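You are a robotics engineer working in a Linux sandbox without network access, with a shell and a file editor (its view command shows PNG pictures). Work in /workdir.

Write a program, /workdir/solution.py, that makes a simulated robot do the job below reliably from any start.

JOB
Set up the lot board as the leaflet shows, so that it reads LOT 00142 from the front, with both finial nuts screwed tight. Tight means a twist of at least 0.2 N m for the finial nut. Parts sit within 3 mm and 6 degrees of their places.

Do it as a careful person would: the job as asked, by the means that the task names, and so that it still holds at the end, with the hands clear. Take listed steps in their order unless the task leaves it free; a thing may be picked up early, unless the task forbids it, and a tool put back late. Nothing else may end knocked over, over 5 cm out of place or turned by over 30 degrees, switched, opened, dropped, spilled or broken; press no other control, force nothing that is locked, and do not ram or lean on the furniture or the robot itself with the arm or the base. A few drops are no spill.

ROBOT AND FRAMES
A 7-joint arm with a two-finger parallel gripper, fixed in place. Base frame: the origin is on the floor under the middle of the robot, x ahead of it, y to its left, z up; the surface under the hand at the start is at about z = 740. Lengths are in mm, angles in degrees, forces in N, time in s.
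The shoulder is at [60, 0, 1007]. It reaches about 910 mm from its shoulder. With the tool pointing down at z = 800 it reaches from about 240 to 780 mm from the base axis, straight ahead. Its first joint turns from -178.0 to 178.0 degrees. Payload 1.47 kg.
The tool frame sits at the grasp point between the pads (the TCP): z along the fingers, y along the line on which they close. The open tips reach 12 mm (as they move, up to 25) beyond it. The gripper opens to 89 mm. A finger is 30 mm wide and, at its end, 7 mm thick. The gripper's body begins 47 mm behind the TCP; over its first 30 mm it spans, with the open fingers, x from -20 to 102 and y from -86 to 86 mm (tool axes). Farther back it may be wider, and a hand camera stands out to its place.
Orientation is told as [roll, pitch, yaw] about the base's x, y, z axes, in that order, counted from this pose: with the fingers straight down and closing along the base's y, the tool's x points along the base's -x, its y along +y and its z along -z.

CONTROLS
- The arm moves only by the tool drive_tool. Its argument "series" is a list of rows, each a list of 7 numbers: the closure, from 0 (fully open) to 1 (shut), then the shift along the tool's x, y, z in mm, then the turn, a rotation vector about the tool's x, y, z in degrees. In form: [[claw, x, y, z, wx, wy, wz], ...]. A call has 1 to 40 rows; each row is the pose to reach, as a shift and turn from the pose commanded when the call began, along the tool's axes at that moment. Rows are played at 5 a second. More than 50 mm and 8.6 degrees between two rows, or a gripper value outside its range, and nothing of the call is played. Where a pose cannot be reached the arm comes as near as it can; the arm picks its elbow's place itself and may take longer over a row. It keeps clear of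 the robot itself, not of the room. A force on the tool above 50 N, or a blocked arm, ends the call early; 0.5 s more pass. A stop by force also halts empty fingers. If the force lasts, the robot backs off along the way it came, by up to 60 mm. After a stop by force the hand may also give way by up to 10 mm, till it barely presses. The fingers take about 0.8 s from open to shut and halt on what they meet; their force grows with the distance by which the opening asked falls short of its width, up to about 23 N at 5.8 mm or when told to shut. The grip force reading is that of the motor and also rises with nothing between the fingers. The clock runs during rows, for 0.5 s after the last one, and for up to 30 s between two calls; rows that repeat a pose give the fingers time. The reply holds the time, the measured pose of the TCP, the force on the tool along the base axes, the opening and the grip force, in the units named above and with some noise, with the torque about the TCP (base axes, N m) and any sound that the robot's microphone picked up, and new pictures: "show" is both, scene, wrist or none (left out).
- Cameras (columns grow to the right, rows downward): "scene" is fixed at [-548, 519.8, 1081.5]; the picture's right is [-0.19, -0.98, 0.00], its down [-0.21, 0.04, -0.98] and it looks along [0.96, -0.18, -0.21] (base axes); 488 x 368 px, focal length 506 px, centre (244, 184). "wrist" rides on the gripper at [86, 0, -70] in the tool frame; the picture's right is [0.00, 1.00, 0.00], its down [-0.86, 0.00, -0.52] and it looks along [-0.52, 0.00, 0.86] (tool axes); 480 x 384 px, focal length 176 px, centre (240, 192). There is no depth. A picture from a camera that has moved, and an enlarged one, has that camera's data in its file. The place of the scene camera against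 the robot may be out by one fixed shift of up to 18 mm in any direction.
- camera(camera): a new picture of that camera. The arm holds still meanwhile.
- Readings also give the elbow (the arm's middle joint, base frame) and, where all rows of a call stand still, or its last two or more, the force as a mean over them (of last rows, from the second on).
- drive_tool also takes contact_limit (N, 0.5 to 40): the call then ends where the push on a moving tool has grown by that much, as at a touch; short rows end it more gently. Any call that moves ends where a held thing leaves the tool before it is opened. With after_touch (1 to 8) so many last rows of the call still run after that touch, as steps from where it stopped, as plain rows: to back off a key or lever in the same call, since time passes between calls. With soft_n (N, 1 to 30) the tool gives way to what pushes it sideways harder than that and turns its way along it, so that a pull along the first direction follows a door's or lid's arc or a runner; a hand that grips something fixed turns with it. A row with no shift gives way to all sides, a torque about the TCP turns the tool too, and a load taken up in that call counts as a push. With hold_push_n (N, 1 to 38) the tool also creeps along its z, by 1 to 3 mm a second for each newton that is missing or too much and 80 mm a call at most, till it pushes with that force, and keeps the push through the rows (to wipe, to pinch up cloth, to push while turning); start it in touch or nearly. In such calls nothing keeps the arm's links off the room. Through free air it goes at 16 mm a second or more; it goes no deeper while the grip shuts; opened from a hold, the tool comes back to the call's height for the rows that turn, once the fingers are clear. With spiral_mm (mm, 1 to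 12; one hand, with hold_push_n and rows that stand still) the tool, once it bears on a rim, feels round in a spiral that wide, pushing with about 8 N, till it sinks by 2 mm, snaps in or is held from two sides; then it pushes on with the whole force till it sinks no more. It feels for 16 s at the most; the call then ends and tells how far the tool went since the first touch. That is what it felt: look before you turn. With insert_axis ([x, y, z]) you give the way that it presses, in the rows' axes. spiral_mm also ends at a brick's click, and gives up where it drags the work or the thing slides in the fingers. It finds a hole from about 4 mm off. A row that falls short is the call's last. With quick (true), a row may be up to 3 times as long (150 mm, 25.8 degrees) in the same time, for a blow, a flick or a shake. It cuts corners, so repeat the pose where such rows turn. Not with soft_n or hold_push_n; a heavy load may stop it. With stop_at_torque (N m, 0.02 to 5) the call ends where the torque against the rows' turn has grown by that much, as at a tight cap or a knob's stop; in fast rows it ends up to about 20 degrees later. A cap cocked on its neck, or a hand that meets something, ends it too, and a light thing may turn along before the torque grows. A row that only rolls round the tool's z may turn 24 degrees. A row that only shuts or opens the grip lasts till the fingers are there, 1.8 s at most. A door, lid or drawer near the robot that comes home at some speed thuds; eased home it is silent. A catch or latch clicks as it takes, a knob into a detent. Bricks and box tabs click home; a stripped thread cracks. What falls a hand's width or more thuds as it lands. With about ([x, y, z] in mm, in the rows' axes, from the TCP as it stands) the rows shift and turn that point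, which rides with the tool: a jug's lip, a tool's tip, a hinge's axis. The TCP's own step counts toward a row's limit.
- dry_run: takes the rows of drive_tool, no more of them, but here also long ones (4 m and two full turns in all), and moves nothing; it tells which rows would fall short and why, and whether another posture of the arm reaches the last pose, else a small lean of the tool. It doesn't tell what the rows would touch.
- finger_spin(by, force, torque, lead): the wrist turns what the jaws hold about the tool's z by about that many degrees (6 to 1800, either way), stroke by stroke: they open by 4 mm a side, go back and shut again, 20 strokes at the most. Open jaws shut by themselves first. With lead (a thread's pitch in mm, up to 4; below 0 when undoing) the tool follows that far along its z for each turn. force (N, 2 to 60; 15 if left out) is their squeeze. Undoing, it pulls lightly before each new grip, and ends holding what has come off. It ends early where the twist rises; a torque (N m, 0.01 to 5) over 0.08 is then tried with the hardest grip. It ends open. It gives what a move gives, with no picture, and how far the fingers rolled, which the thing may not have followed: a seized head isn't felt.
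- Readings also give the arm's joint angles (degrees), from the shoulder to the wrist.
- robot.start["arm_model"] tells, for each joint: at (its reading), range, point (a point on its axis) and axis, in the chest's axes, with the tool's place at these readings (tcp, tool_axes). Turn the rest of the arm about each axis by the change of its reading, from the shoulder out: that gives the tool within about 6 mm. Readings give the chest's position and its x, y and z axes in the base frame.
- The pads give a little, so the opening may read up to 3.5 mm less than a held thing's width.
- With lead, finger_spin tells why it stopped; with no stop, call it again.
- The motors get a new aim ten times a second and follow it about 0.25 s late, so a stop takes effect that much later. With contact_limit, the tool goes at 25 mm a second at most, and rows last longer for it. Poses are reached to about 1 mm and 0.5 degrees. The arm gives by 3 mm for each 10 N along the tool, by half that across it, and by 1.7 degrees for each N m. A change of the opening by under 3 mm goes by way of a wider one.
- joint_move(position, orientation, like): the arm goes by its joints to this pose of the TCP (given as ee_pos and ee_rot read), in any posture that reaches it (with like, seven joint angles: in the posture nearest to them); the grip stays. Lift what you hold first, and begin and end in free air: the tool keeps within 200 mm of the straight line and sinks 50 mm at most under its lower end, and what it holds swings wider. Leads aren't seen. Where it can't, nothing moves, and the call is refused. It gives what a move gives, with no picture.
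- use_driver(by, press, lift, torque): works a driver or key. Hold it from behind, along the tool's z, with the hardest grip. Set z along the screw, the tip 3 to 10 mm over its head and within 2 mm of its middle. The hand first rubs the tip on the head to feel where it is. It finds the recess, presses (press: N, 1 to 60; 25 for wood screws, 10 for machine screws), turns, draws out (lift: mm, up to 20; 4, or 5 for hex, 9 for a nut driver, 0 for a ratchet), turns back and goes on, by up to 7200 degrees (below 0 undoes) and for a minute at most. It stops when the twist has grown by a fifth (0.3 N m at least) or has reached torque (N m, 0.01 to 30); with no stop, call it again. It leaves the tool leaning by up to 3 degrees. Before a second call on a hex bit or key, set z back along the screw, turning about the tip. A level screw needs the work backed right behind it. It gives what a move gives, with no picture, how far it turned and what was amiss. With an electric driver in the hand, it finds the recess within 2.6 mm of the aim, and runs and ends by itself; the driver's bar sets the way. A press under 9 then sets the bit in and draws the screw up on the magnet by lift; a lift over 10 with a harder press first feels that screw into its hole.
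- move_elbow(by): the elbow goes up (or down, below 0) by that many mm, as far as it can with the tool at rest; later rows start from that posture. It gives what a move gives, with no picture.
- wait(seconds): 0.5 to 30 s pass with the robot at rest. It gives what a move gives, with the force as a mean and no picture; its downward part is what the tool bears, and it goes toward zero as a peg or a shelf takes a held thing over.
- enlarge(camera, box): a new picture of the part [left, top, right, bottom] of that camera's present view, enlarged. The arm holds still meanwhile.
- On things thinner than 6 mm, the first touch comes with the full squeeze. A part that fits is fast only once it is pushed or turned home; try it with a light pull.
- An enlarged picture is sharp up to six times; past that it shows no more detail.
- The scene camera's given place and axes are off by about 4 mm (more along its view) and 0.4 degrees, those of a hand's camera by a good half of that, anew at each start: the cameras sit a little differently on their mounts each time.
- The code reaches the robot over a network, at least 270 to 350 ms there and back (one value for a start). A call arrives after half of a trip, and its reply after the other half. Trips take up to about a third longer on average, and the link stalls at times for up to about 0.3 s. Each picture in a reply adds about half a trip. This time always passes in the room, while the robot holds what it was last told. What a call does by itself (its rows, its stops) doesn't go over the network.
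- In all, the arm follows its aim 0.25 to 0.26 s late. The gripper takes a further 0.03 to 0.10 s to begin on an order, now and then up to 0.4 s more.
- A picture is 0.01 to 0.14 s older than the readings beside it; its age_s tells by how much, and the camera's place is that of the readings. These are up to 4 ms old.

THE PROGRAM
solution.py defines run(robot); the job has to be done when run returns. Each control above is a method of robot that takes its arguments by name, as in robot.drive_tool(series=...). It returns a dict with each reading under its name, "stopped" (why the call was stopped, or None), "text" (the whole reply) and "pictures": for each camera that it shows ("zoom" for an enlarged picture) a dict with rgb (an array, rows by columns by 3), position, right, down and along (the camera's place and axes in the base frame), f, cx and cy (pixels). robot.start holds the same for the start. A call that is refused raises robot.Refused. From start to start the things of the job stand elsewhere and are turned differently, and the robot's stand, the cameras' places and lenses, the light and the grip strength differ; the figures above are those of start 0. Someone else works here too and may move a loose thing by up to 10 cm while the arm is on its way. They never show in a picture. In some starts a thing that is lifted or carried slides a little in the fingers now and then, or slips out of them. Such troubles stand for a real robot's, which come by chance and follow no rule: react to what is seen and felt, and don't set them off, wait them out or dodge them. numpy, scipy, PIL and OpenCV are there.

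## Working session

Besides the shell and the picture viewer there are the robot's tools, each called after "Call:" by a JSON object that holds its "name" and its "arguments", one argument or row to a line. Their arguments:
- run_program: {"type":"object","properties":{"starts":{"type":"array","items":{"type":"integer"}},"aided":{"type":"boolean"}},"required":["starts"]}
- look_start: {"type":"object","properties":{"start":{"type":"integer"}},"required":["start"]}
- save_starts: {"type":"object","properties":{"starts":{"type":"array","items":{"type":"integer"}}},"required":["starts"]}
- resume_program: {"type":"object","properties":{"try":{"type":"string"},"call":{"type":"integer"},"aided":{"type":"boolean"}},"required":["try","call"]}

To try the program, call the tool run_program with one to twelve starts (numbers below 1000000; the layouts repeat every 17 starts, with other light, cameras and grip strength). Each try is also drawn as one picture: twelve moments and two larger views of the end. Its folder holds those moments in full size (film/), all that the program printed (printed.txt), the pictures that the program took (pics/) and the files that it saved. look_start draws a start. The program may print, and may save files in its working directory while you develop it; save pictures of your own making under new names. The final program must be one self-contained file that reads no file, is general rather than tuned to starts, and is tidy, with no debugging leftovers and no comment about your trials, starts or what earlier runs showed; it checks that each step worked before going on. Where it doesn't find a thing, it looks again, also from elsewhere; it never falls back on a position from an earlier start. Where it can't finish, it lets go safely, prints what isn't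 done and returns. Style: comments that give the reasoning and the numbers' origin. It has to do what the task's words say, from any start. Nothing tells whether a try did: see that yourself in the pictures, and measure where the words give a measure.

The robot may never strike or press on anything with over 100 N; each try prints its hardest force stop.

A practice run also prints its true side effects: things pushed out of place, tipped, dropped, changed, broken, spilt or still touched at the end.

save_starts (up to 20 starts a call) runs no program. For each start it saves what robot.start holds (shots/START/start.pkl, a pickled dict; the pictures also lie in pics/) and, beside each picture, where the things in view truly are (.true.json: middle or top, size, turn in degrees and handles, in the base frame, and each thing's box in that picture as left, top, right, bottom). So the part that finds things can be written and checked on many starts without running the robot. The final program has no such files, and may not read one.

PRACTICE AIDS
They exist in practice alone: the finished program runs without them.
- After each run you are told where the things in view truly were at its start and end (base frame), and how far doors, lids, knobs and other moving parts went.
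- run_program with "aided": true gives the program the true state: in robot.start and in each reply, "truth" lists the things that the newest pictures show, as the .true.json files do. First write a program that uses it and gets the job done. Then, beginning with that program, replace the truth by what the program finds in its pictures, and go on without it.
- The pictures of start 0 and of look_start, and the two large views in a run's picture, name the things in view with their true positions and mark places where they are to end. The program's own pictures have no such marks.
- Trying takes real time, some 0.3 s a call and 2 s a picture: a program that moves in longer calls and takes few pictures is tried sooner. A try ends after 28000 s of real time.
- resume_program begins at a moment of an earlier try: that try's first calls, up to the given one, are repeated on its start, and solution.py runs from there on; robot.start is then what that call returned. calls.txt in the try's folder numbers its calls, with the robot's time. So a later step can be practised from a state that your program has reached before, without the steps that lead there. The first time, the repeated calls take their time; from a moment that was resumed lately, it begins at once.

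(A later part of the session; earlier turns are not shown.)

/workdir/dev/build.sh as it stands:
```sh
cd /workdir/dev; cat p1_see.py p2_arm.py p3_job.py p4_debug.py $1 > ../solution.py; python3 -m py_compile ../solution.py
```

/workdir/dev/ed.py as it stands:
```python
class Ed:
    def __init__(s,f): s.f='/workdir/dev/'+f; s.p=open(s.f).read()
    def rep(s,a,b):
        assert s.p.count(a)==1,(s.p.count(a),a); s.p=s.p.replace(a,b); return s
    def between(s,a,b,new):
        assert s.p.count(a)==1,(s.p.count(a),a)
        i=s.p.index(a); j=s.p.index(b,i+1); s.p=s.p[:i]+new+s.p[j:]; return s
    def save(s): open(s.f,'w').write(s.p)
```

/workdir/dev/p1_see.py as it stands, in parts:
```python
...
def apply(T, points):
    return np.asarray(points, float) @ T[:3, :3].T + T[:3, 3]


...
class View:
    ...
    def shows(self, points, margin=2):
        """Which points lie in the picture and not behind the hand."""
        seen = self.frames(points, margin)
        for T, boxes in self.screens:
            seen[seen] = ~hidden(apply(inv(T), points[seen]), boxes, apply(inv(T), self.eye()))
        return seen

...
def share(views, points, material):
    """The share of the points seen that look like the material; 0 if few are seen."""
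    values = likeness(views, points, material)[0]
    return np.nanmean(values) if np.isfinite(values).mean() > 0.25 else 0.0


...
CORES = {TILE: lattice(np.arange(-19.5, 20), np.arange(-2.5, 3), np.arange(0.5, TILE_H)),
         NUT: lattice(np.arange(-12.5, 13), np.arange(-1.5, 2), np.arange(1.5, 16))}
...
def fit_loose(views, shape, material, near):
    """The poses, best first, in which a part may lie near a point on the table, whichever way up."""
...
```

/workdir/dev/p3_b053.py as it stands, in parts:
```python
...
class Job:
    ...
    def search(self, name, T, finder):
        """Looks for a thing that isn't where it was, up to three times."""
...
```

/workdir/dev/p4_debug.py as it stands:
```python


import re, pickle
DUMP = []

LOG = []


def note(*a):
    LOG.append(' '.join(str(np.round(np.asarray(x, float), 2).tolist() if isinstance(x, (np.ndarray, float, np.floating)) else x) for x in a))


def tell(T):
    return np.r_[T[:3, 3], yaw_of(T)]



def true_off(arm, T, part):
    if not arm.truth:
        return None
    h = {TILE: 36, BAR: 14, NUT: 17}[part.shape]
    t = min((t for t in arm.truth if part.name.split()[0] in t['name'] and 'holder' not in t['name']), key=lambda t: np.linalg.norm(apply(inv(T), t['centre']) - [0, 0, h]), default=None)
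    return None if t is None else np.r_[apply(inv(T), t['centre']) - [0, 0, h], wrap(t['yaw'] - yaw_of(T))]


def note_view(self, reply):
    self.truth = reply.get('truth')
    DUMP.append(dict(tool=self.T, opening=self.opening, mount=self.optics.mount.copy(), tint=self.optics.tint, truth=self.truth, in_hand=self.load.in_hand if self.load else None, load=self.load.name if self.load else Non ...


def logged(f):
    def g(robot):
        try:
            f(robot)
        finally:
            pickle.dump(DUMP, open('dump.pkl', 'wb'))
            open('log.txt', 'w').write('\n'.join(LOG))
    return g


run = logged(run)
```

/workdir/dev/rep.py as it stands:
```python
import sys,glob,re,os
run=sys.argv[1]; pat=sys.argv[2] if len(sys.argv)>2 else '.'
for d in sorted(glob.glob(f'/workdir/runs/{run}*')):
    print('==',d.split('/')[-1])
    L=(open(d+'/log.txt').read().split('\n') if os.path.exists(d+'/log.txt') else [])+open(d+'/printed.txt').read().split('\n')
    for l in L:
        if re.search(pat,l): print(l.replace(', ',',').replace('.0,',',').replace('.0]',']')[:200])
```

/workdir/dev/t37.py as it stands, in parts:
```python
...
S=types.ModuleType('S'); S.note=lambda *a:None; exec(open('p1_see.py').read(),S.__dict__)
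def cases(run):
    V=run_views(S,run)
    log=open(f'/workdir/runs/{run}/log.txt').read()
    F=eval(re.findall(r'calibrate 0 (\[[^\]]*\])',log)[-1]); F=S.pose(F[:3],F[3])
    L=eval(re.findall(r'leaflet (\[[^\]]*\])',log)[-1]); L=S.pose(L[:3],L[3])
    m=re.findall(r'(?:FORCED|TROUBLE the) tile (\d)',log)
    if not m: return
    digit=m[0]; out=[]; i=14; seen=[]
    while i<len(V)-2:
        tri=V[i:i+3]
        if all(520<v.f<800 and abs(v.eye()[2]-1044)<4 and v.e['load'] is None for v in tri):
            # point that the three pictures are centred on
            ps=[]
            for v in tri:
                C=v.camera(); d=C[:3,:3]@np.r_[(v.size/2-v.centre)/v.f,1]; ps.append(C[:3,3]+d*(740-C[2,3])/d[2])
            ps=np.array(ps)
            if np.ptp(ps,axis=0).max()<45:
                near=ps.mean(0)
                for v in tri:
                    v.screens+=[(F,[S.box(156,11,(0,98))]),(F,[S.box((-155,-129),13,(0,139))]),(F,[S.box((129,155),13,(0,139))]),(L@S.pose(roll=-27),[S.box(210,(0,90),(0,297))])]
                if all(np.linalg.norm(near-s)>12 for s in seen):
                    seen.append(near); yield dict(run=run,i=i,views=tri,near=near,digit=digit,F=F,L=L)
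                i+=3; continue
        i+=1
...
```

View /workdir/tmp/a.png

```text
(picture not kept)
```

```bash
cd /workdir && grep -n -A24 '^def fit_loose(' dev/p1_see.py | cut -c1-140 && cd dev && cat > t39.py <<'EOF'
from t37 import *
S.note=lambda *a:print(*[np.round(x,2) if not isinstance(x,str) else x for x in a]) if a[0]=='  loose' and a[3]>0.55 else None
for run,i in (('032_start72',17),('047_start85',146)):
    c=[c for c in cases(run) if c['i']==i][0]
    print(run, next(S.fit_loose(c['views'],S.TILE,c['digit'],c['near']),None) is not None)
EOF
OMP_NUM_THREADS=1 python3 t39.py
```

```text
804:def fit_loose(views, shape, material, near):
805-    """The poses, best first, in which a part may lie near a point on the table, whichever way up."""
806-    fits = [fit(views, shape, T, LOOSE, (3, 2, 1)) for T in silhouette_poses(views, shape, material, near)]
807-    if shape is TILE:
808-        fits += [fit_near(views, TILE, T, LOOSE, (5, 3, 2, 1), ys=(-5, 0, 5), zs=(-6, 0, 6))
809-                 for T in leaning_tiles(views, material, near)]
810-    # One that stands on or beside something may show little but its top.
811-    plan = Plan(views, near, 120)
812-    for standing, stance, top, length, width in STANCES[shape]:
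813-        for height in (0, HOLDER_FLOOR, BASE_TOP, SLOT_FLOOR):
814-            _, T = plan.match_slab(plan.maps(height + top, material)[0], length, width, 1)[0]
815-            T = fit_near(views, standing, shift(z=height) @ T, ON_TABLE, (4, 2), (-3, 3), (-2, 2))[0]
816-            fits.append(fit(views, shape, T @ stance, LOOSE, (2, 1)))
817-    for T, support in sorted(fits, key=lambda result: -result[1]):
818-        body = apply(T, CORES[shape])
819-        colour = share(views, body[np.argsort(body[:, 2])[-500:]], material)       # shade tints its sides
820-        note('  loose', apply(T, shape.hull.mean(0)), T[2, :3], support, colour)
821-        if support > 0.55 and colour > 0.4:     # most other things give a support under 0.45
822-            yield T
823-
824-
825-def bar_middle(views, near):
826-    """The pose of the bar's middle, at any height and slope, as the colours tell it; not its roll."""
827-    along = np.r_[-150:-45:10, 50:155:10]        # the plate is left out, being pale
828-    maps = [np.subtract(*Plan([view], near, 402).maps(0, "any wood", "table")) for view in views]
  loose [472.48 292.48 790.19] [-0.   -0.34  0.94] 0.93 0.0
  loose [472.48 292.48 790.2 ] [-0.   -0.34  0.94] 0.93 0.0
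032_start72 False
  loose [297.62 392.09 761.67] [-0.21 -0.98 -0.05] 0.91 0.0
  loose [297.76 392.   759.57] [ 0.08  0.99 -0.09] 0.89 0.0
047_start85 False
```

```bash
cd /workdir/dev && python3 - <<'EOF'
from ed import Ed
e=Ed('p1_see.py')
e.rep('''        body = apply(T, CORES[shape])
        colour = share(views, body[np.argsort(body[:, 2])[-500:]], material)       # shade tints its sides
''','''        body = apply(T, CORES[shape])
        body = body[np.any([view.shows(body) for view in views], 0)]
        if len(body) < len(CORES[shape]) / 2:
            continue
        colour = share(views, body[np.argsort(body[:, 2])[-500:]], material)       # shade tints its sides
''')
e.save()
EOF
sed -i 's/abs(v.eye()\[2\]-1044)<4/abs(v.eye()[2]-1042)<7/' t37.py
(OMP_NUM_THREADS=1 python3 t37.py > /workdir/tmp/new37.txt 2>&1 &) ; OMP_NUM_THREADS=1 python3 t39.py; cat t23.py | head -30
```

```text
  loose [472.48 292.48 790.19] [-0.   -0.34  0.94] 0.93 1.0
032_start72 True
from t21 import *
for run in sys.argv[1:]:
 for d in sorted(glob.glob('/workdir/runs/'+run+'*')):
  for vs,near in cases(d.split('/')[-1]):
    m=S.bar_middle(vs[:3],near)
    tr=[x for v in vs for x in (v.e['truth'] or []) if 'header' in x['name']]
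    if tr: tr=tr[0]; print(d[-11:],len(vs),tr['centre'],tr['yaw'],tr['tilt'],'middle',m[:3,3].round(1))
    S.fit_loose_bar(vs,m)Traceback (most recent call last):
  File "/workdir/dev/t39.py", line 4, in <module>
    c=[c for c in cases(run) if c['i']==i][0]
      ~~~~~~~~~~~~~~~~~~~~~~~~~~~~~~~~~~~~^^^
IndexError: list index out of range
```

```bash
cd /workdir/dev && sleep 560; wc -l /workdir/tmp/new37.txt; pgrep -f t37.py
```

```text
87 /workdir/tmp/new37.txt
12408
```

```bash
cd /workdir/dev; for i in $(seq 50); do pgrep -f t37.py >/dev/null || break; sleep 10; done; wc -l /workdir/tmp/new37.txt; grep -c None /workdir/tmp/new37.txt; grep None /workdir/tmp/new37.txt | cut -c1-80; python3 - <<'EOF'
import re,numpy as np
def rd(f):
    d={}
    for l in open(f):
        p=l.split()
        m=re.search(r'array\(\[([^\]]*)\]\), array\(\[([^\]]*)\]\), (?:np.float64\()?([\d.]+)',l)
        d[(p[0],p[1])]=None if not m else (np.array(eval('['+m.group(1)+']')),np.array(eval('['+m.group(2)+']')),float(m.group(3)))
    return d
a,b=rd('/workdir/tmp/base37.txt'),rd('/workdir/tmp/new37.txt')
for k in a:
    if k not in b: continue
    x,y=a[k],b[k]
    if (x is None)!=(y is None) or (x and np.linalg.norm(x[0]-y[0])>3): print(k,x,y)
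EOF
```

```text
108 /workdir/tmp/new37.txt
15
047_start80 67 0 [324. 405. 740.] None 7.6
047_start80 76 0 [466. 347. 740.] None 6.3
047_start80 127 0 [323. 482. 740.] None 7.4
047_start81 23 0 [366. 294. 740.] None 6.9
047_start87 43 2 [206. 561. 740.] None 8.7
053_start74 41 4 [ 347. -201.  740.] None 8.9
050_start151 19 0 [653. 332. 740.] None 6.8
050_start151 23 0 [633. 303. 740.] None 6.8
050_start151 65 0 [627. 315. 740.] None 6.8
051_start151 34 0 [485. 549. 740.] None 6.9
051_start151 38 0 [647. 284. 740.] None 7.6
048_start151 38 0 [620. 330. 740.] None 8.5
048_start151 49 0 [599. 358. 740.] None 8.2
048_start151 57 0 [437. 289. 740.] None 7.3
048_start151 73 0 [635. 300. 740.] None 8.6
('032_start72', '17') None (array([472., 292., 790.]), array([-0.  , -0.34,  0.94]), 0.93)
('047_start82', '34') (array([495., 367., 778.]), array([-0.04,  0.44, -0.9 ]), 0.69) (array([491., 366., 788.]), array([-0.  , -0.5 ,  0.87]), 0.97)
('047_start89', '30') None (array([419., 427., 768.]), array([-0.02,  0.68,  0.74]), 0.77)
('051_start151', '34') (array([565., 498., 805.]), array([-0.02,  0.02,  1.  ]), 0.65) None
('048_start151', '57') (array([389., 386., 782.]), array([ 0., -0.,  1.]), 0.71) None
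('048_start151', '73') (array([690., 273., 786.]), array([-0.97,  0.25, -0.  ]), 0.56) None
```

```bash
cd /workdir/dev && grep -E '053_start(74|80)|047_start85|047_start80' /workdir/tmp/new37.txt | cut -c1-150 | head -30; OMP_NUM_THREADS=1 timeout 400 python3 t23.py 043_start7 2>&1 | cut -c1-200 | head -20
```

```text
047_start80 22 0 [303. 404. 740.] (array([325., 470., 793.]), array([ 0., -0.,  1.]), np.float64(0.92)) 7.6
047_start80 42 0 [148. 336. 740.] (array([152., 336., 743.]), array([0.  , 1.  , 0.01]), np.float64(0.94)) 6.0
047_start80 48 0 [495. 564. 740.] (array([536., 579., 742.]), array([-0.06,  0.99,  0.12]), np.float64(0.57)) 7.6
047_start80 51 0 [222. 376. 740.] (array([230., 369., 775.]), array([ 0., -0.,  1.]), np.float64(0.93)) 7.9
047_start80 63 0 [502. 582. 740.] (array([514., 573., 742.]), array([-0.16, -0.99, -0.01]), np.float64(0.58)) 7.0
047_start80 67 0 [324. 405. 740.] None 7.6
047_start80 76 0 [466. 347. 740.] None 6.3
047_start80 127 0 [323. 482. 740.] None 7.4
047_start85 28 1 [493. 164. 740.] (array([491., 168., 744.]), array([ 0.07, -1.  , -0.02]), np.float64(0.89)) 5.0
047_start85 34 1 [463.  22. 740.] (array([460.,  21., 743.]), array([-0.02,  1.  , -0.  ]), np.float64(0.92)) 5.2
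047_start85 40 1 [ 92. 482. 740.] (array([ 89., 481., 746.]), array([ 0.  , -1.  , -0.07]), np.float64(0.96)) 5.0
047_start85 46 1 [339. 550. 740.] (array([338., 547., 744.]), array([ 0.  , -1.  , -0.01]), np.float64(0.94)) 5.1
047_start85 52 1 [ 94. 409. 740.] (array([ 98., 407., 776.]), array([-0., -0.,  1.]), np.float64(0.79)) 6.4
047_start85 65 1 [370. 479. 740.] (array([367., 480., 744.]), array([-0.01,  1.  ,  0.  ]), np.float64(0.89)) 5.2
047_start85 71 1 [307. 572. 740.] (array([307., 568., 743.]), array([-0.  ,  1.  , -0.02]), np.float64(0.86)) 4.9
047_start85 79 1 [ 64. 436. 740.] (array([ 67., 433., 743.]), array([ 0.15, -0.99,  0.  ]), np.float64(0.93)) 5.4
047_start85 85 1 [389. 541. 740.] (array([386., 538., 743.]), array([-0.07,  1.  ,  0.01]), np.float64(0.86)) 5.9
047_start85 99 1 [ 81. 455. 740.] (array([ 84., 463., 776.]), array([-0., -0.,  1.]), np.float64(0.83)) 7.0
047_start85 107 1 [275. 293. 740.] (array([286., 296., 743.]), array([-0.01,  1.  ,  0.  ]), np.float64(0.83)) 4.8
047_start85 113 1 [174. 433. 740.] (array([173., 431., 743.]), array([0.02, 1.  , 0.  ]), np.float64(0.84)) 4.6
047_start85 119 1 [199. 400. 740.] (array([197., 398., 744.]), array([-0.01,  1.  , -0.02]), np.float64(0.91)) 4.7
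047_start85 126 1 [105. 462. 740.] (array([ 96., 453., 776.]), array([-0., -0.,  1.]), np.float64(0.82)) 6.5
047_start85 135 1 [306. 379. 740.] (array([307., 378., 775.]), array([0.88, 0.48, 0.02]), np.float64(0.96)) 6.1
047_start85 142 1 [292. 388. 740.] (array([298., 392., 761.]), array([ 0.19, -0.98,  0.05]), np.float64(0.87)) 5.9
053_start74 32 4 [ 373. -221.  740.] (array([ 374., -221.,  759.]), array([-0.07,  0.96,  0.26]), np.float64(0.88)) 7.5
053_start74 41 4 [ 347. -201.  740.] None 8.9
053_start80 22 0 [503. 585. 740.] (array([514., 573., 742.]), array([-0.16, -0.99,  0.01]), np.float64(0.55)) 7.3
053_start80 25 0 [309. 505. 740.] (array([322., 476., 791.]), array([-0.,  0.,  1.]), np.float64(0.89)) 7.6
053_start80 45 0 [309. 409. 740.] (array([310., 409., 790.]), array([-0.  ,  0.41,  0.91]), np.float64(0.96)) 7.0
043_start73 5 [607.0, 349.0, 754.0] -45.0 0 middle [608.1 348.9 765.4]
  loose bar [608.97 350.06 754.02] [ 0.    0.13 -0.99] [  0.51  -1.41 -11.33 172.29  -0.98   2.87] [0.64 0.65 0.65 0.66] 0.98
043_start73 5 [563.0, 9.0, 754.0] -30.0 0 middle [565.6   7.6 755.5]
  loose bar [563.63   9.03 754.15] [ 0. -0.  1.] [ 2.5  -0.32 -1.19 -0.18 -3.   -0.91] [0.57 0.65 0.67 0.67] 0.99
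043_start73 5 [257.0, -374.0, 11.0] -22.0 90 middle [ 457.5 -123.8  749.4]
  loose bar [ 451.91 -122.42  745.76] [-0.07  0.39  0.92] [ 5.71  0.79 -3.55 23.13  3.35 -0.  ] [0.22 0.22 0.22 0.23] 0.34
043_start75 5 [218.0, 419.0, 751.0] 137.0 90 middle [212.6 423.4 749.5]
  loose bar [216.91 418.36 750.07] [0.   1.   0.01] [-6.58  0.61  0.51 89.44  0.73  0.87] [0.63 0.74 0.87 0.88] 1.0
043_start75 5 [203.0, 427.0, 751.0] -75.0 90 middle [202.  431.6 750.5]
  loose bar [202.97 426.77 750.23] [0.   1.   0.03] [-4.92  0.17 -0.36 88.06  0.29  1.34] [0.53 0.63 0.73 0.73] 0.97
  loose bar [177.24 422.36 753.69] [ 0.    0.03 -1.  ] [ -3.1    0.64  -1.66 178.     0.59   3.11] [0.54 0.57 0.61 0.61] 0.91
043_start75 5 [154.0, 417.0, 751.0] -75.0 90 middle [153.4 414.3 762. ]
  loose bar [153.82 416.08 750.87] [ 0.    1.   -0.01] [  1.97  -0.86 -11.08  90.73  -2.35   0.83] [0.67 0.68 0.68 0.68] 0.93
043_start75 5 [204.0, 428.0, 751.0] -75.0 90 middle [200.4 428.3 749.8]
  loose bar [203.52 427.39 750.43] [0.   1.   0.04] [-1.52 -2.83  0.63 87.68  1.45  1.6 ] [0.52 0.53 0.64 0.66] 0.96
043_start75 5 [179.0, 421.0, 754.0] -76.0 0 middle [178.1 426.9 753.5]
  loose bar [178.47 420.14 754.12] [ 0.   -0.02  1.  ] [-6.62  1.2   0.81 -1.05  1.88  0.25] [0.51 0.54 0.57 0.68] 0.97
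043_start75 5 [226.0, 434.0, 754.0] -73.0 0 middle [224.8 441.3 755.2]
  loose bar [225.16 433.73 753.88] [-0.  0.  1.] [-7.27  1.92 -1.47  0.08 -1.27 -0.64] [0.51 0.51 0.64 0.64] 0.92
043_start75 5 [190.0, 413.0, 754.0] -82.0 180 middle [189.4 416.3 752.5]
```

```bash
cd /workdir/dev && sh build.sh e5.py
```

```text
(no output)
```

Call:
{"name": "run_program", "arguments": {
  "starts": [74,80,82,85,88,89]
}}

```text
start 74: the program ran to its end; ended at 1437 s after 580 calls; force stops 0; side effects: none; picture: runs/054_start74/film.png
truly, at the start (base frame, mm): lot board frame middle [427.0, -126.0, 809.0], turned -93.0 degrees; number zero tile middle [459.0, 162.0, 782.0], turned -72.0 degrees; number zero tile middle [479.0, -551.0, 782.0], turned -114.0 degrees; number one tile middle [548.0, -397.0, 782.0], turned -114.0 degrees; number four tile middle [442.0, 216.0, 782.0], turned -72.0 degrees; number two tile middle [525.0, -448.0, 782.0], turned -114.0 degrees; header bar middle [264.0, -286.0, 754.0], turned -98.0 degrees; finial nut middle [321.0, 51.0, 757.0], turned 93.0 degrees; finial nut middle [357.0, -402.0, 757.0], turned 60.0 degrees; number nine tile middle [502.0, -500.0, 782.0], turned -114.0 degrees
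truly, at the end (base frame, mm): lot board frame middle [427.0, -126.0, 809.0], turned -93.0 degrees; number zero tile middle [430.0, -76.0, 800.0], turned -93.0 degrees; number zero tile middle [433.0, -26.0, 800.0], turned -93.0 degrees; number one tile middle [427.0, -126.0, 800.0], turned -93.0 degrees; number four tile middle [424.0, -176.0, 800.0], turned -93.0 degrees; number two tile middle [525.0, -448.0, 782.0], turned -114.0 degrees; header bar middle [264.0, -286.0, 754.0], turned -98.0 degrees; finial nut middle [321.0, 51.0, 757.0], turned 93.0 degrees; finial nut middle [357.0, -402.0, 757.0], turned 60.0 degrees
all rounds done

start 80: the program ran to its end; ended at 490 s after 209 calls; force stops 0; side effects: none; picture: runs/054_start80/film.png
truly, at the start (base frame, mm): lot board frame middle [408.0, 355.0, 809.0], turned -41.0 degrees; number zero tile middle [225.0, 579.0, 782.0], turned -35.0 degrees; number zero tile middle [690.0, 94.0, 782.0], turned -50.0 degrees; number one tile middle [582.0, 222.0, 782.0], turned -50.0 degrees; number four tile middle [179.0, 611.0, 782.0], turned -35.0 degrees; number two tile middle [618.0, 179.0, 782.0], turned -50.0 degrees; header bar middle [387.0, 216.0, 754.0], turned -43.0 degrees; finial nut middle [156.0, 458.0, 757.0], turned 59.0 degrees; finial nut middle [587.0, 102.0, 757.0], turned 132.0 degrees; number nine tile middle [654.0, 136.0, 782.0], turned -50.0 degrees; tile holder middle [636.0, 158.0, 752.0], turned -50.0 degrees; leaflet middle [652.0, 429.0, 873.0], turned -29.0 degrees
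truly, at the end (base frame, mm): lot board frame middle [408.0, 355.0, 809.0], turned -41.0 degrees; number zero tile middle [370.0, 387.0, 800.0], turned -41.0 degrees; number zero tile middle [333.0, 421.0, 800.0], turned -41.0 degrees; number one tile middle [582.0, 222.0, 782.0], turned -50.0 degrees; number four tile middle [179.0, 611.0, 782.0], turned -35.0 degrees; number two tile middle [618.0, 179.0, 782.0], turned -50.0 degrees; header bar middle [387.0, 216.0, 754.0], turned -43.0 degrees; finial nut middle [156.0, 458.0, 757.0], turned 59.0 degrees; finial nut middle [587.0, 102.0, 757.0], turned 132.0 degrees
all rounds done

start 82: the program ran to its end; ended at 414 s after 190 calls; force stops 0; side effects: none; picture: runs/054_start82/film.png
truly, at the start (base frame, mm): lot board frame middle [408.0, 433.0, 809.0], turned -52.0 degrees; number zero tile middle [200.0, 628.0, 782.0], turned -62.0 degrees; number zero tile middle [692.0, 107.0, 782.0], turned -65.0 degrees; number one tile middle [621.0, 259.0, 782.0], turned -65.0 degrees; number four tile middle [174.0, 677.0, 782.0], turned -62.0 degrees; number two tile middle [644.0, 209.0, 782.0], turned -65.0 degrees; header bar middle [347.0, 322.0, 754.0], turned 129.0 degrees; finial nut middle [148.0, 522.0, 757.0], turned 111.0 degrees; number seven tile middle [227.0, 578.0, 782.0], turned -62.0 degrees; tile holder middle [200.0, 628.0, 752.0], turned -62.0 degrees
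truly, at the end (base frame, mm): lot board frame middle [408.0, 433.0, 809.0], turned -52.0 degrees; number zero tile middle [377.0, 472.0, 800.0], turned -52.0 degrees; number zero tile middle [346.0, 512.0, 800.0], turned -52.0 degrees; number one tile middle [435.0, 419.0, 800.0], turned -53.0 degrees; number four tile middle [174.0, 677.0, 782.0], turned -62.0 degrees; number two tile middle [644.0, 208.0, 782.0], turned -65.0 degrees; header bar middle [347.0, 322.0, 754.0], turned 129.0 degrees; finial nut middle [148.0, 522.0, 757.0], turned 111.0 degrees; finial nut middle [476.0, 140.0, 757.0], turned 62.0 degrees
gave up in round 1 three times

start 85: the program crashed; ended at 265 s after 109 calls; force stops 0; side effects: none; picture: runs/054_start85/film.png
truly, at the start (base frame, mm): lot board frame middle [366.0, 342.0, 809.0], turned -50.0 degrees; number zero tile middle [120.0, 545.0, 782.0], turned -60.0 degrees; number zero tile middle [678.0, 37.0, 782.0], turned -39.0 degrees; number one tile middle [547.0, 143.0, 782.0], turned -39.0 degrees; number four tile middle [92.0, 593.0, 782.0], turned -60.0 degrees; number two tile middle [591.0, 108.0, 782.0], turned -39.0 degrees; header bar middle [310.0, 187.0, 754.0], turned 137.0 degrees; finial nut middle [170.0, 348.0, 757.0], turned 166.0 degrees; finial nut middle [516.0, 51.0, 757.0], turned 148.0 degrees; number nine tile middle [634.0, 73.0, 782.0], turned -39.0 degrees; tile holder middle [613.0, 90.0, 752.0], turned -39.0 degrees
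truly, at the end (base frame, mm): lot board frame middle [366.0, 342.0, 809.0], turned -50.0 degrees; number zero tile middle [120.0, 545.0, 782.0], turned -60.0 degrees; number zero tile middle [339.0, 400.0, 791.0], turned -49.0 degrees; number one tile middle [548.0, 144.0, 782.0], turned -39.0 degrees; number four tile middle [92.0, 593.0, 782.0], turned -60.0 degrees; number two tile middle [591.0, 108.0, 782.0], turned -39.0 degrees; header bar middle [310.0, 187.0, 754.0], turned 137.0 degrees; finial nut middle [170.0, 348.0, 757.0], turned 166.0 degrees; finial nut middle [516.0, 51.0, 757.0], turned 148.0 degrees; number nine tile middle [634.0, 73.0, 782.0], turned -39.0 degrees; tile holder middle [613.0, 91.0, 752.0], turned -39.0 degrees; leaflet middle [610.0, 371.0, 873.0], turned -43.0 degrees
Traceback (most recent call last):
  File "solution.py", line 2320, in trial
    job.persist(job.set_tile, k)
    ~~~~~~~~~~~^^^^^^^^^^^^^^^^^
  File "solution.py", line 2357, in persist
    raise GiveUp("three times")
<run_path>.GiveUp: three times

During handling of the above exception, another exception occurred:

Traceback (most recent call last):
  File "solution.py", line 2281, in g
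    f(robot)
    ~^^^^^^^
  File "solution.py", line 2341, in trial
    print('gave up in round', n, why)
                              ^
UnboundLocalError: cannot access local variable 'n' where it is not associated with a value

start 88: the program ran to its end; ended at 742 s after 332 calls; force stops 0; side effects: none; picture: runs/054_start88/film.png
truly, at the start (base frame, mm): lot board frame middle [356.0, 376.0, 809.0], turned -41.0 degrees; number zero tile middle [291.0, 623.0, 782.0], turned -49.0 degrees; number zero tile middle [657.0, 129.0, 782.0], turned -26.0 degrees; number one tile middle [505.0, 202.0, 782.0], turned -26.0 degrees; number four tile middle [255.0, 666.0, 782.0], turned -49.0 degrees; number two tile middle [556.0, 178.0, 782.0], turned -26.0 degrees; header bar middle [276.0, 279.0, 754.0], turned -52.0 degrees; finial nut middle [111.0, 414.0, 757.0], turned 115.0 degrees; finial nut middle [470.0, 90.0, 757.0], turned 137.0 degrees; number nine tile middle [606.0, 154.0, 782.0], turned -26.0 degrees; tile holder middle [581.0, 166.0, 752.0], turned -26.0 degrees
truly, at the end (base frame, mm): lot board frame middle [356.0, 376.0, 809.0], turned -41.0 degrees; number zero tile middle [319.0, 408.0, 800.0], turned -41.0 degrees; number zero tile middle [280.0, 442.0, 800.0], turned -41.0 degrees; number one tile middle [356.0, 375.0, 800.0], turned -41.0 degrees; number four tile middle [255.0, 666.0, 782.0], turned -49.0 degrees; number two tile middle [556.0, 178.0, 782.0], turned -26.0 degrees; header bar middle [276.0, 279.0, 754.0], turned -52.0 degrees; finial nut middle [155.0, 356.0, 757.0], turned 115.0 degrees; finial nut middle [470.0, 90.0, 757.0], turned 137.0 degrees
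all rounds done

start 89: the program ran to its end; ended at 412 s after 174 calls; force stops 0; side effects: none; picture: runs/054_start89/film.png
truly, at the start (base frame, mm): lot board frame middle [465.0, 274.0, 809.0], turned -46.0 degrees; number zero tile middle [300.0, 553.0, 782.0], turned -56.0 degrees; number zero tile middle [754.0, -49.0, 782.0], turned -34.0 degrees; number one tile middle [615.0, 46.0, 782.0], turned -34.0 degrees; number four tile middle [269.0, 599.0, 782.0], turned -56.0 degrees; number two tile middle [662.0, 15.0, 782.0], turned -34.0 degrees; header bar middle [388.0, 155.0, 754.0], turned 153.0 degrees; finial nut middle [186.0, 375.0, 757.0], turned 150.0 degrees; finial nut middle [500.0, -49.0, 757.0], turned 170.0 degrees; leaflet middle [589.0, 386.0, 873.0], turned -46.0 degrees; number seven tile middle [332.0, 506.0, 782.0], turned -56.0 degrees; tile holder middle [685.0, -1.0, 752.0], turned -34.0 degrees
truly, at the end (base frame, mm): lot board frame middle [465.0, 274.0, 809.0], turned -46.0 degrees; number zero tile middle [430.0, 309.0, 800.0], turned -46.0 degrees; number zero tile middle [395.0, 346.0, 800.0], turned -46.0 degrees; number one tile middle [465.0, 274.0, 800.0], turned -45.0 degrees; number four tile middle [420.0, 414.0, 755.0], turned -136.0 degrees; number two tile middle [661.0, 15.0, 782.0], turned -35.0 degrees; header bar middle [388.0, 155.0, 754.0], turned 153.0 degrees; finial nut middle [186.0, 375.0, 757.0], turned 150.0 degrees; finial nut middle [500.0, -49.0, 757.0], turned 170.0 degrees
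gave up in round 2 the tile 4 has fallen where it can't be gripped
```

```bash
cd /workdir; for s in 85 82; do python3 dev/rep.py 054_start$s 'FORCED|DROP|TROUBLE|examine|patches.\[|tip|HELD|face|measure|grip|lowered|aim|last look|STOP' | cut -c1-200 | tail -36; echo; done
```

```text
== 054_start85
  grip tile 0 53.71 -1.0 24.16 34.37 roll -136.47 -68.52
  measure tile 0 [677.77,37.48,746,-39.63] 1.0 1.0 [-0.18,0.33,-0] true None
  last look 0.91 [0.87,-0.56]
  gripped 5.8 [-0.27,0.98,-0.66,-0.17,-0.1,0.37] [0.4,0.4,1]
STOP stopped in row 24: the held thing left the tool; the commanded pose is now the measured one [299.4,422.8,971.7,-50.71] 0.2 117.3
DROP 117.3 [299.4,422.8,971.7,-50.71]
TROUBLE the tile 0 slipped out of the fingers [299.4,422.8,971.7,-50.71] 117.3
  measure tile 0 [303.17,427.62,764,-50.69] 0.74 0.0 [-5.79,6.02,0] true None
TROUBLE the tile 0 isn't to be seen [507.3,96.2,1047,-104.8] 169.3
  measure tile 0 [303.43,427.88,764,-50.69] 0.75 0.0 [-5.83,6.4,0] true None
TROUBLE the tile 0 isn't to be seen [507.4,95.1,1046.6,-105.4] 214.1
  measure tile 0 [301.9,419.18,764,-50.69] 0.66 0.0 [-0.07,-0.31,0] true None
  patches [510,561,720]
TROUBLE the tile 0 isn't to be seen [607.5,63.4,1047.9,150.01] 264.4

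== 054_start82
  grip tile 0 53.71 -1.0 28.57 26.21 roll -104.7 -66.44
  measure tile 0 [691.38,107.61,746,-65] 1.0 1.0 [0.14,0.44,0] true None
  last look 0.92 [0.84,-0.12]
  gripped 6.1 [-0.66,-0.13,0.07,0.28,-0,-0.2] [-0.6,0.4,0.4]
  aim False [[-0.42,1.12],[-0.41,1.13]]
  lowered 24.67 [[-0.4,0.22],[-0.34,0.27]] [1,3.1,0.8] [0.06,0,0.04]
  grip tile 0 52.5 -1.0 1.25 66.36 roll -40.36 -71.73
  measure tile 0 [199.79,628.16,746,-62.21] 1.0 1.0 [-0.73,0.19,-0] true None
  last look 1.0 [-0.4,0.06]
  gripped 5.8 [-0.06,-0.24,0.2,-0,-0.4,-0.01] [0.5,0.6,-0.1]
  aim False [[0.38,0.96],[0.42,1]]
  lowered 24.1 [[0.11,-0.06],[0.15,-0.03]] [0.5,1,-0.6] [0.04,0,0.02]
  grip tile 1 52.5 -1.0 1.85 48.52 roll -90.0 -76.65
  measure tile 1 [619.57,259.99,746,-65.09] 1.0 0.97 [-0.1,0.1,0] true None
  last look 0.88 [0.27,0.1]
  gripped 6.0 [0.3,-0.38,-0.2,-0.1,-0,0.11] [0.4,0.3,0.1]
HELD 230.8
FORCED tile 1 9 11 [406.17,432.45,916.8,-52.2] 236.5
  measure tile 1 [411.72,437.01,764,-52.08] 0.87 0.0 [-0.6,6.36,-0] true None
TROUBLE the tile 1 isn't to be seen [545.6,82,1046.2,-105.2] 279.4
  measure tile 1 [407.03,433.35,764,-52.08] 0.85 0.0 [-0.6,0.41,-0] true None
TROUBLE the tile 1 isn't to be seen [499.3,118.1,1045.1,-104.94] 322.7
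  measure tile 1 [407.38,433.6,764,-52.08] 0.84 0.0 [-0.57,0.84,-0] true None
TROUBLE the tile 1 isn't to be seen [496.6,118.5,1046.5,-105.17] 365.6
  measure tile 1 [407.45,433.22,764,-52.08] 0.85 0.0 [-0.23,0.66,-0] true None
TROUBLE the tile 1 isn't to be seen [499.9,120.1,1043.8,-105.01] 408.5
```

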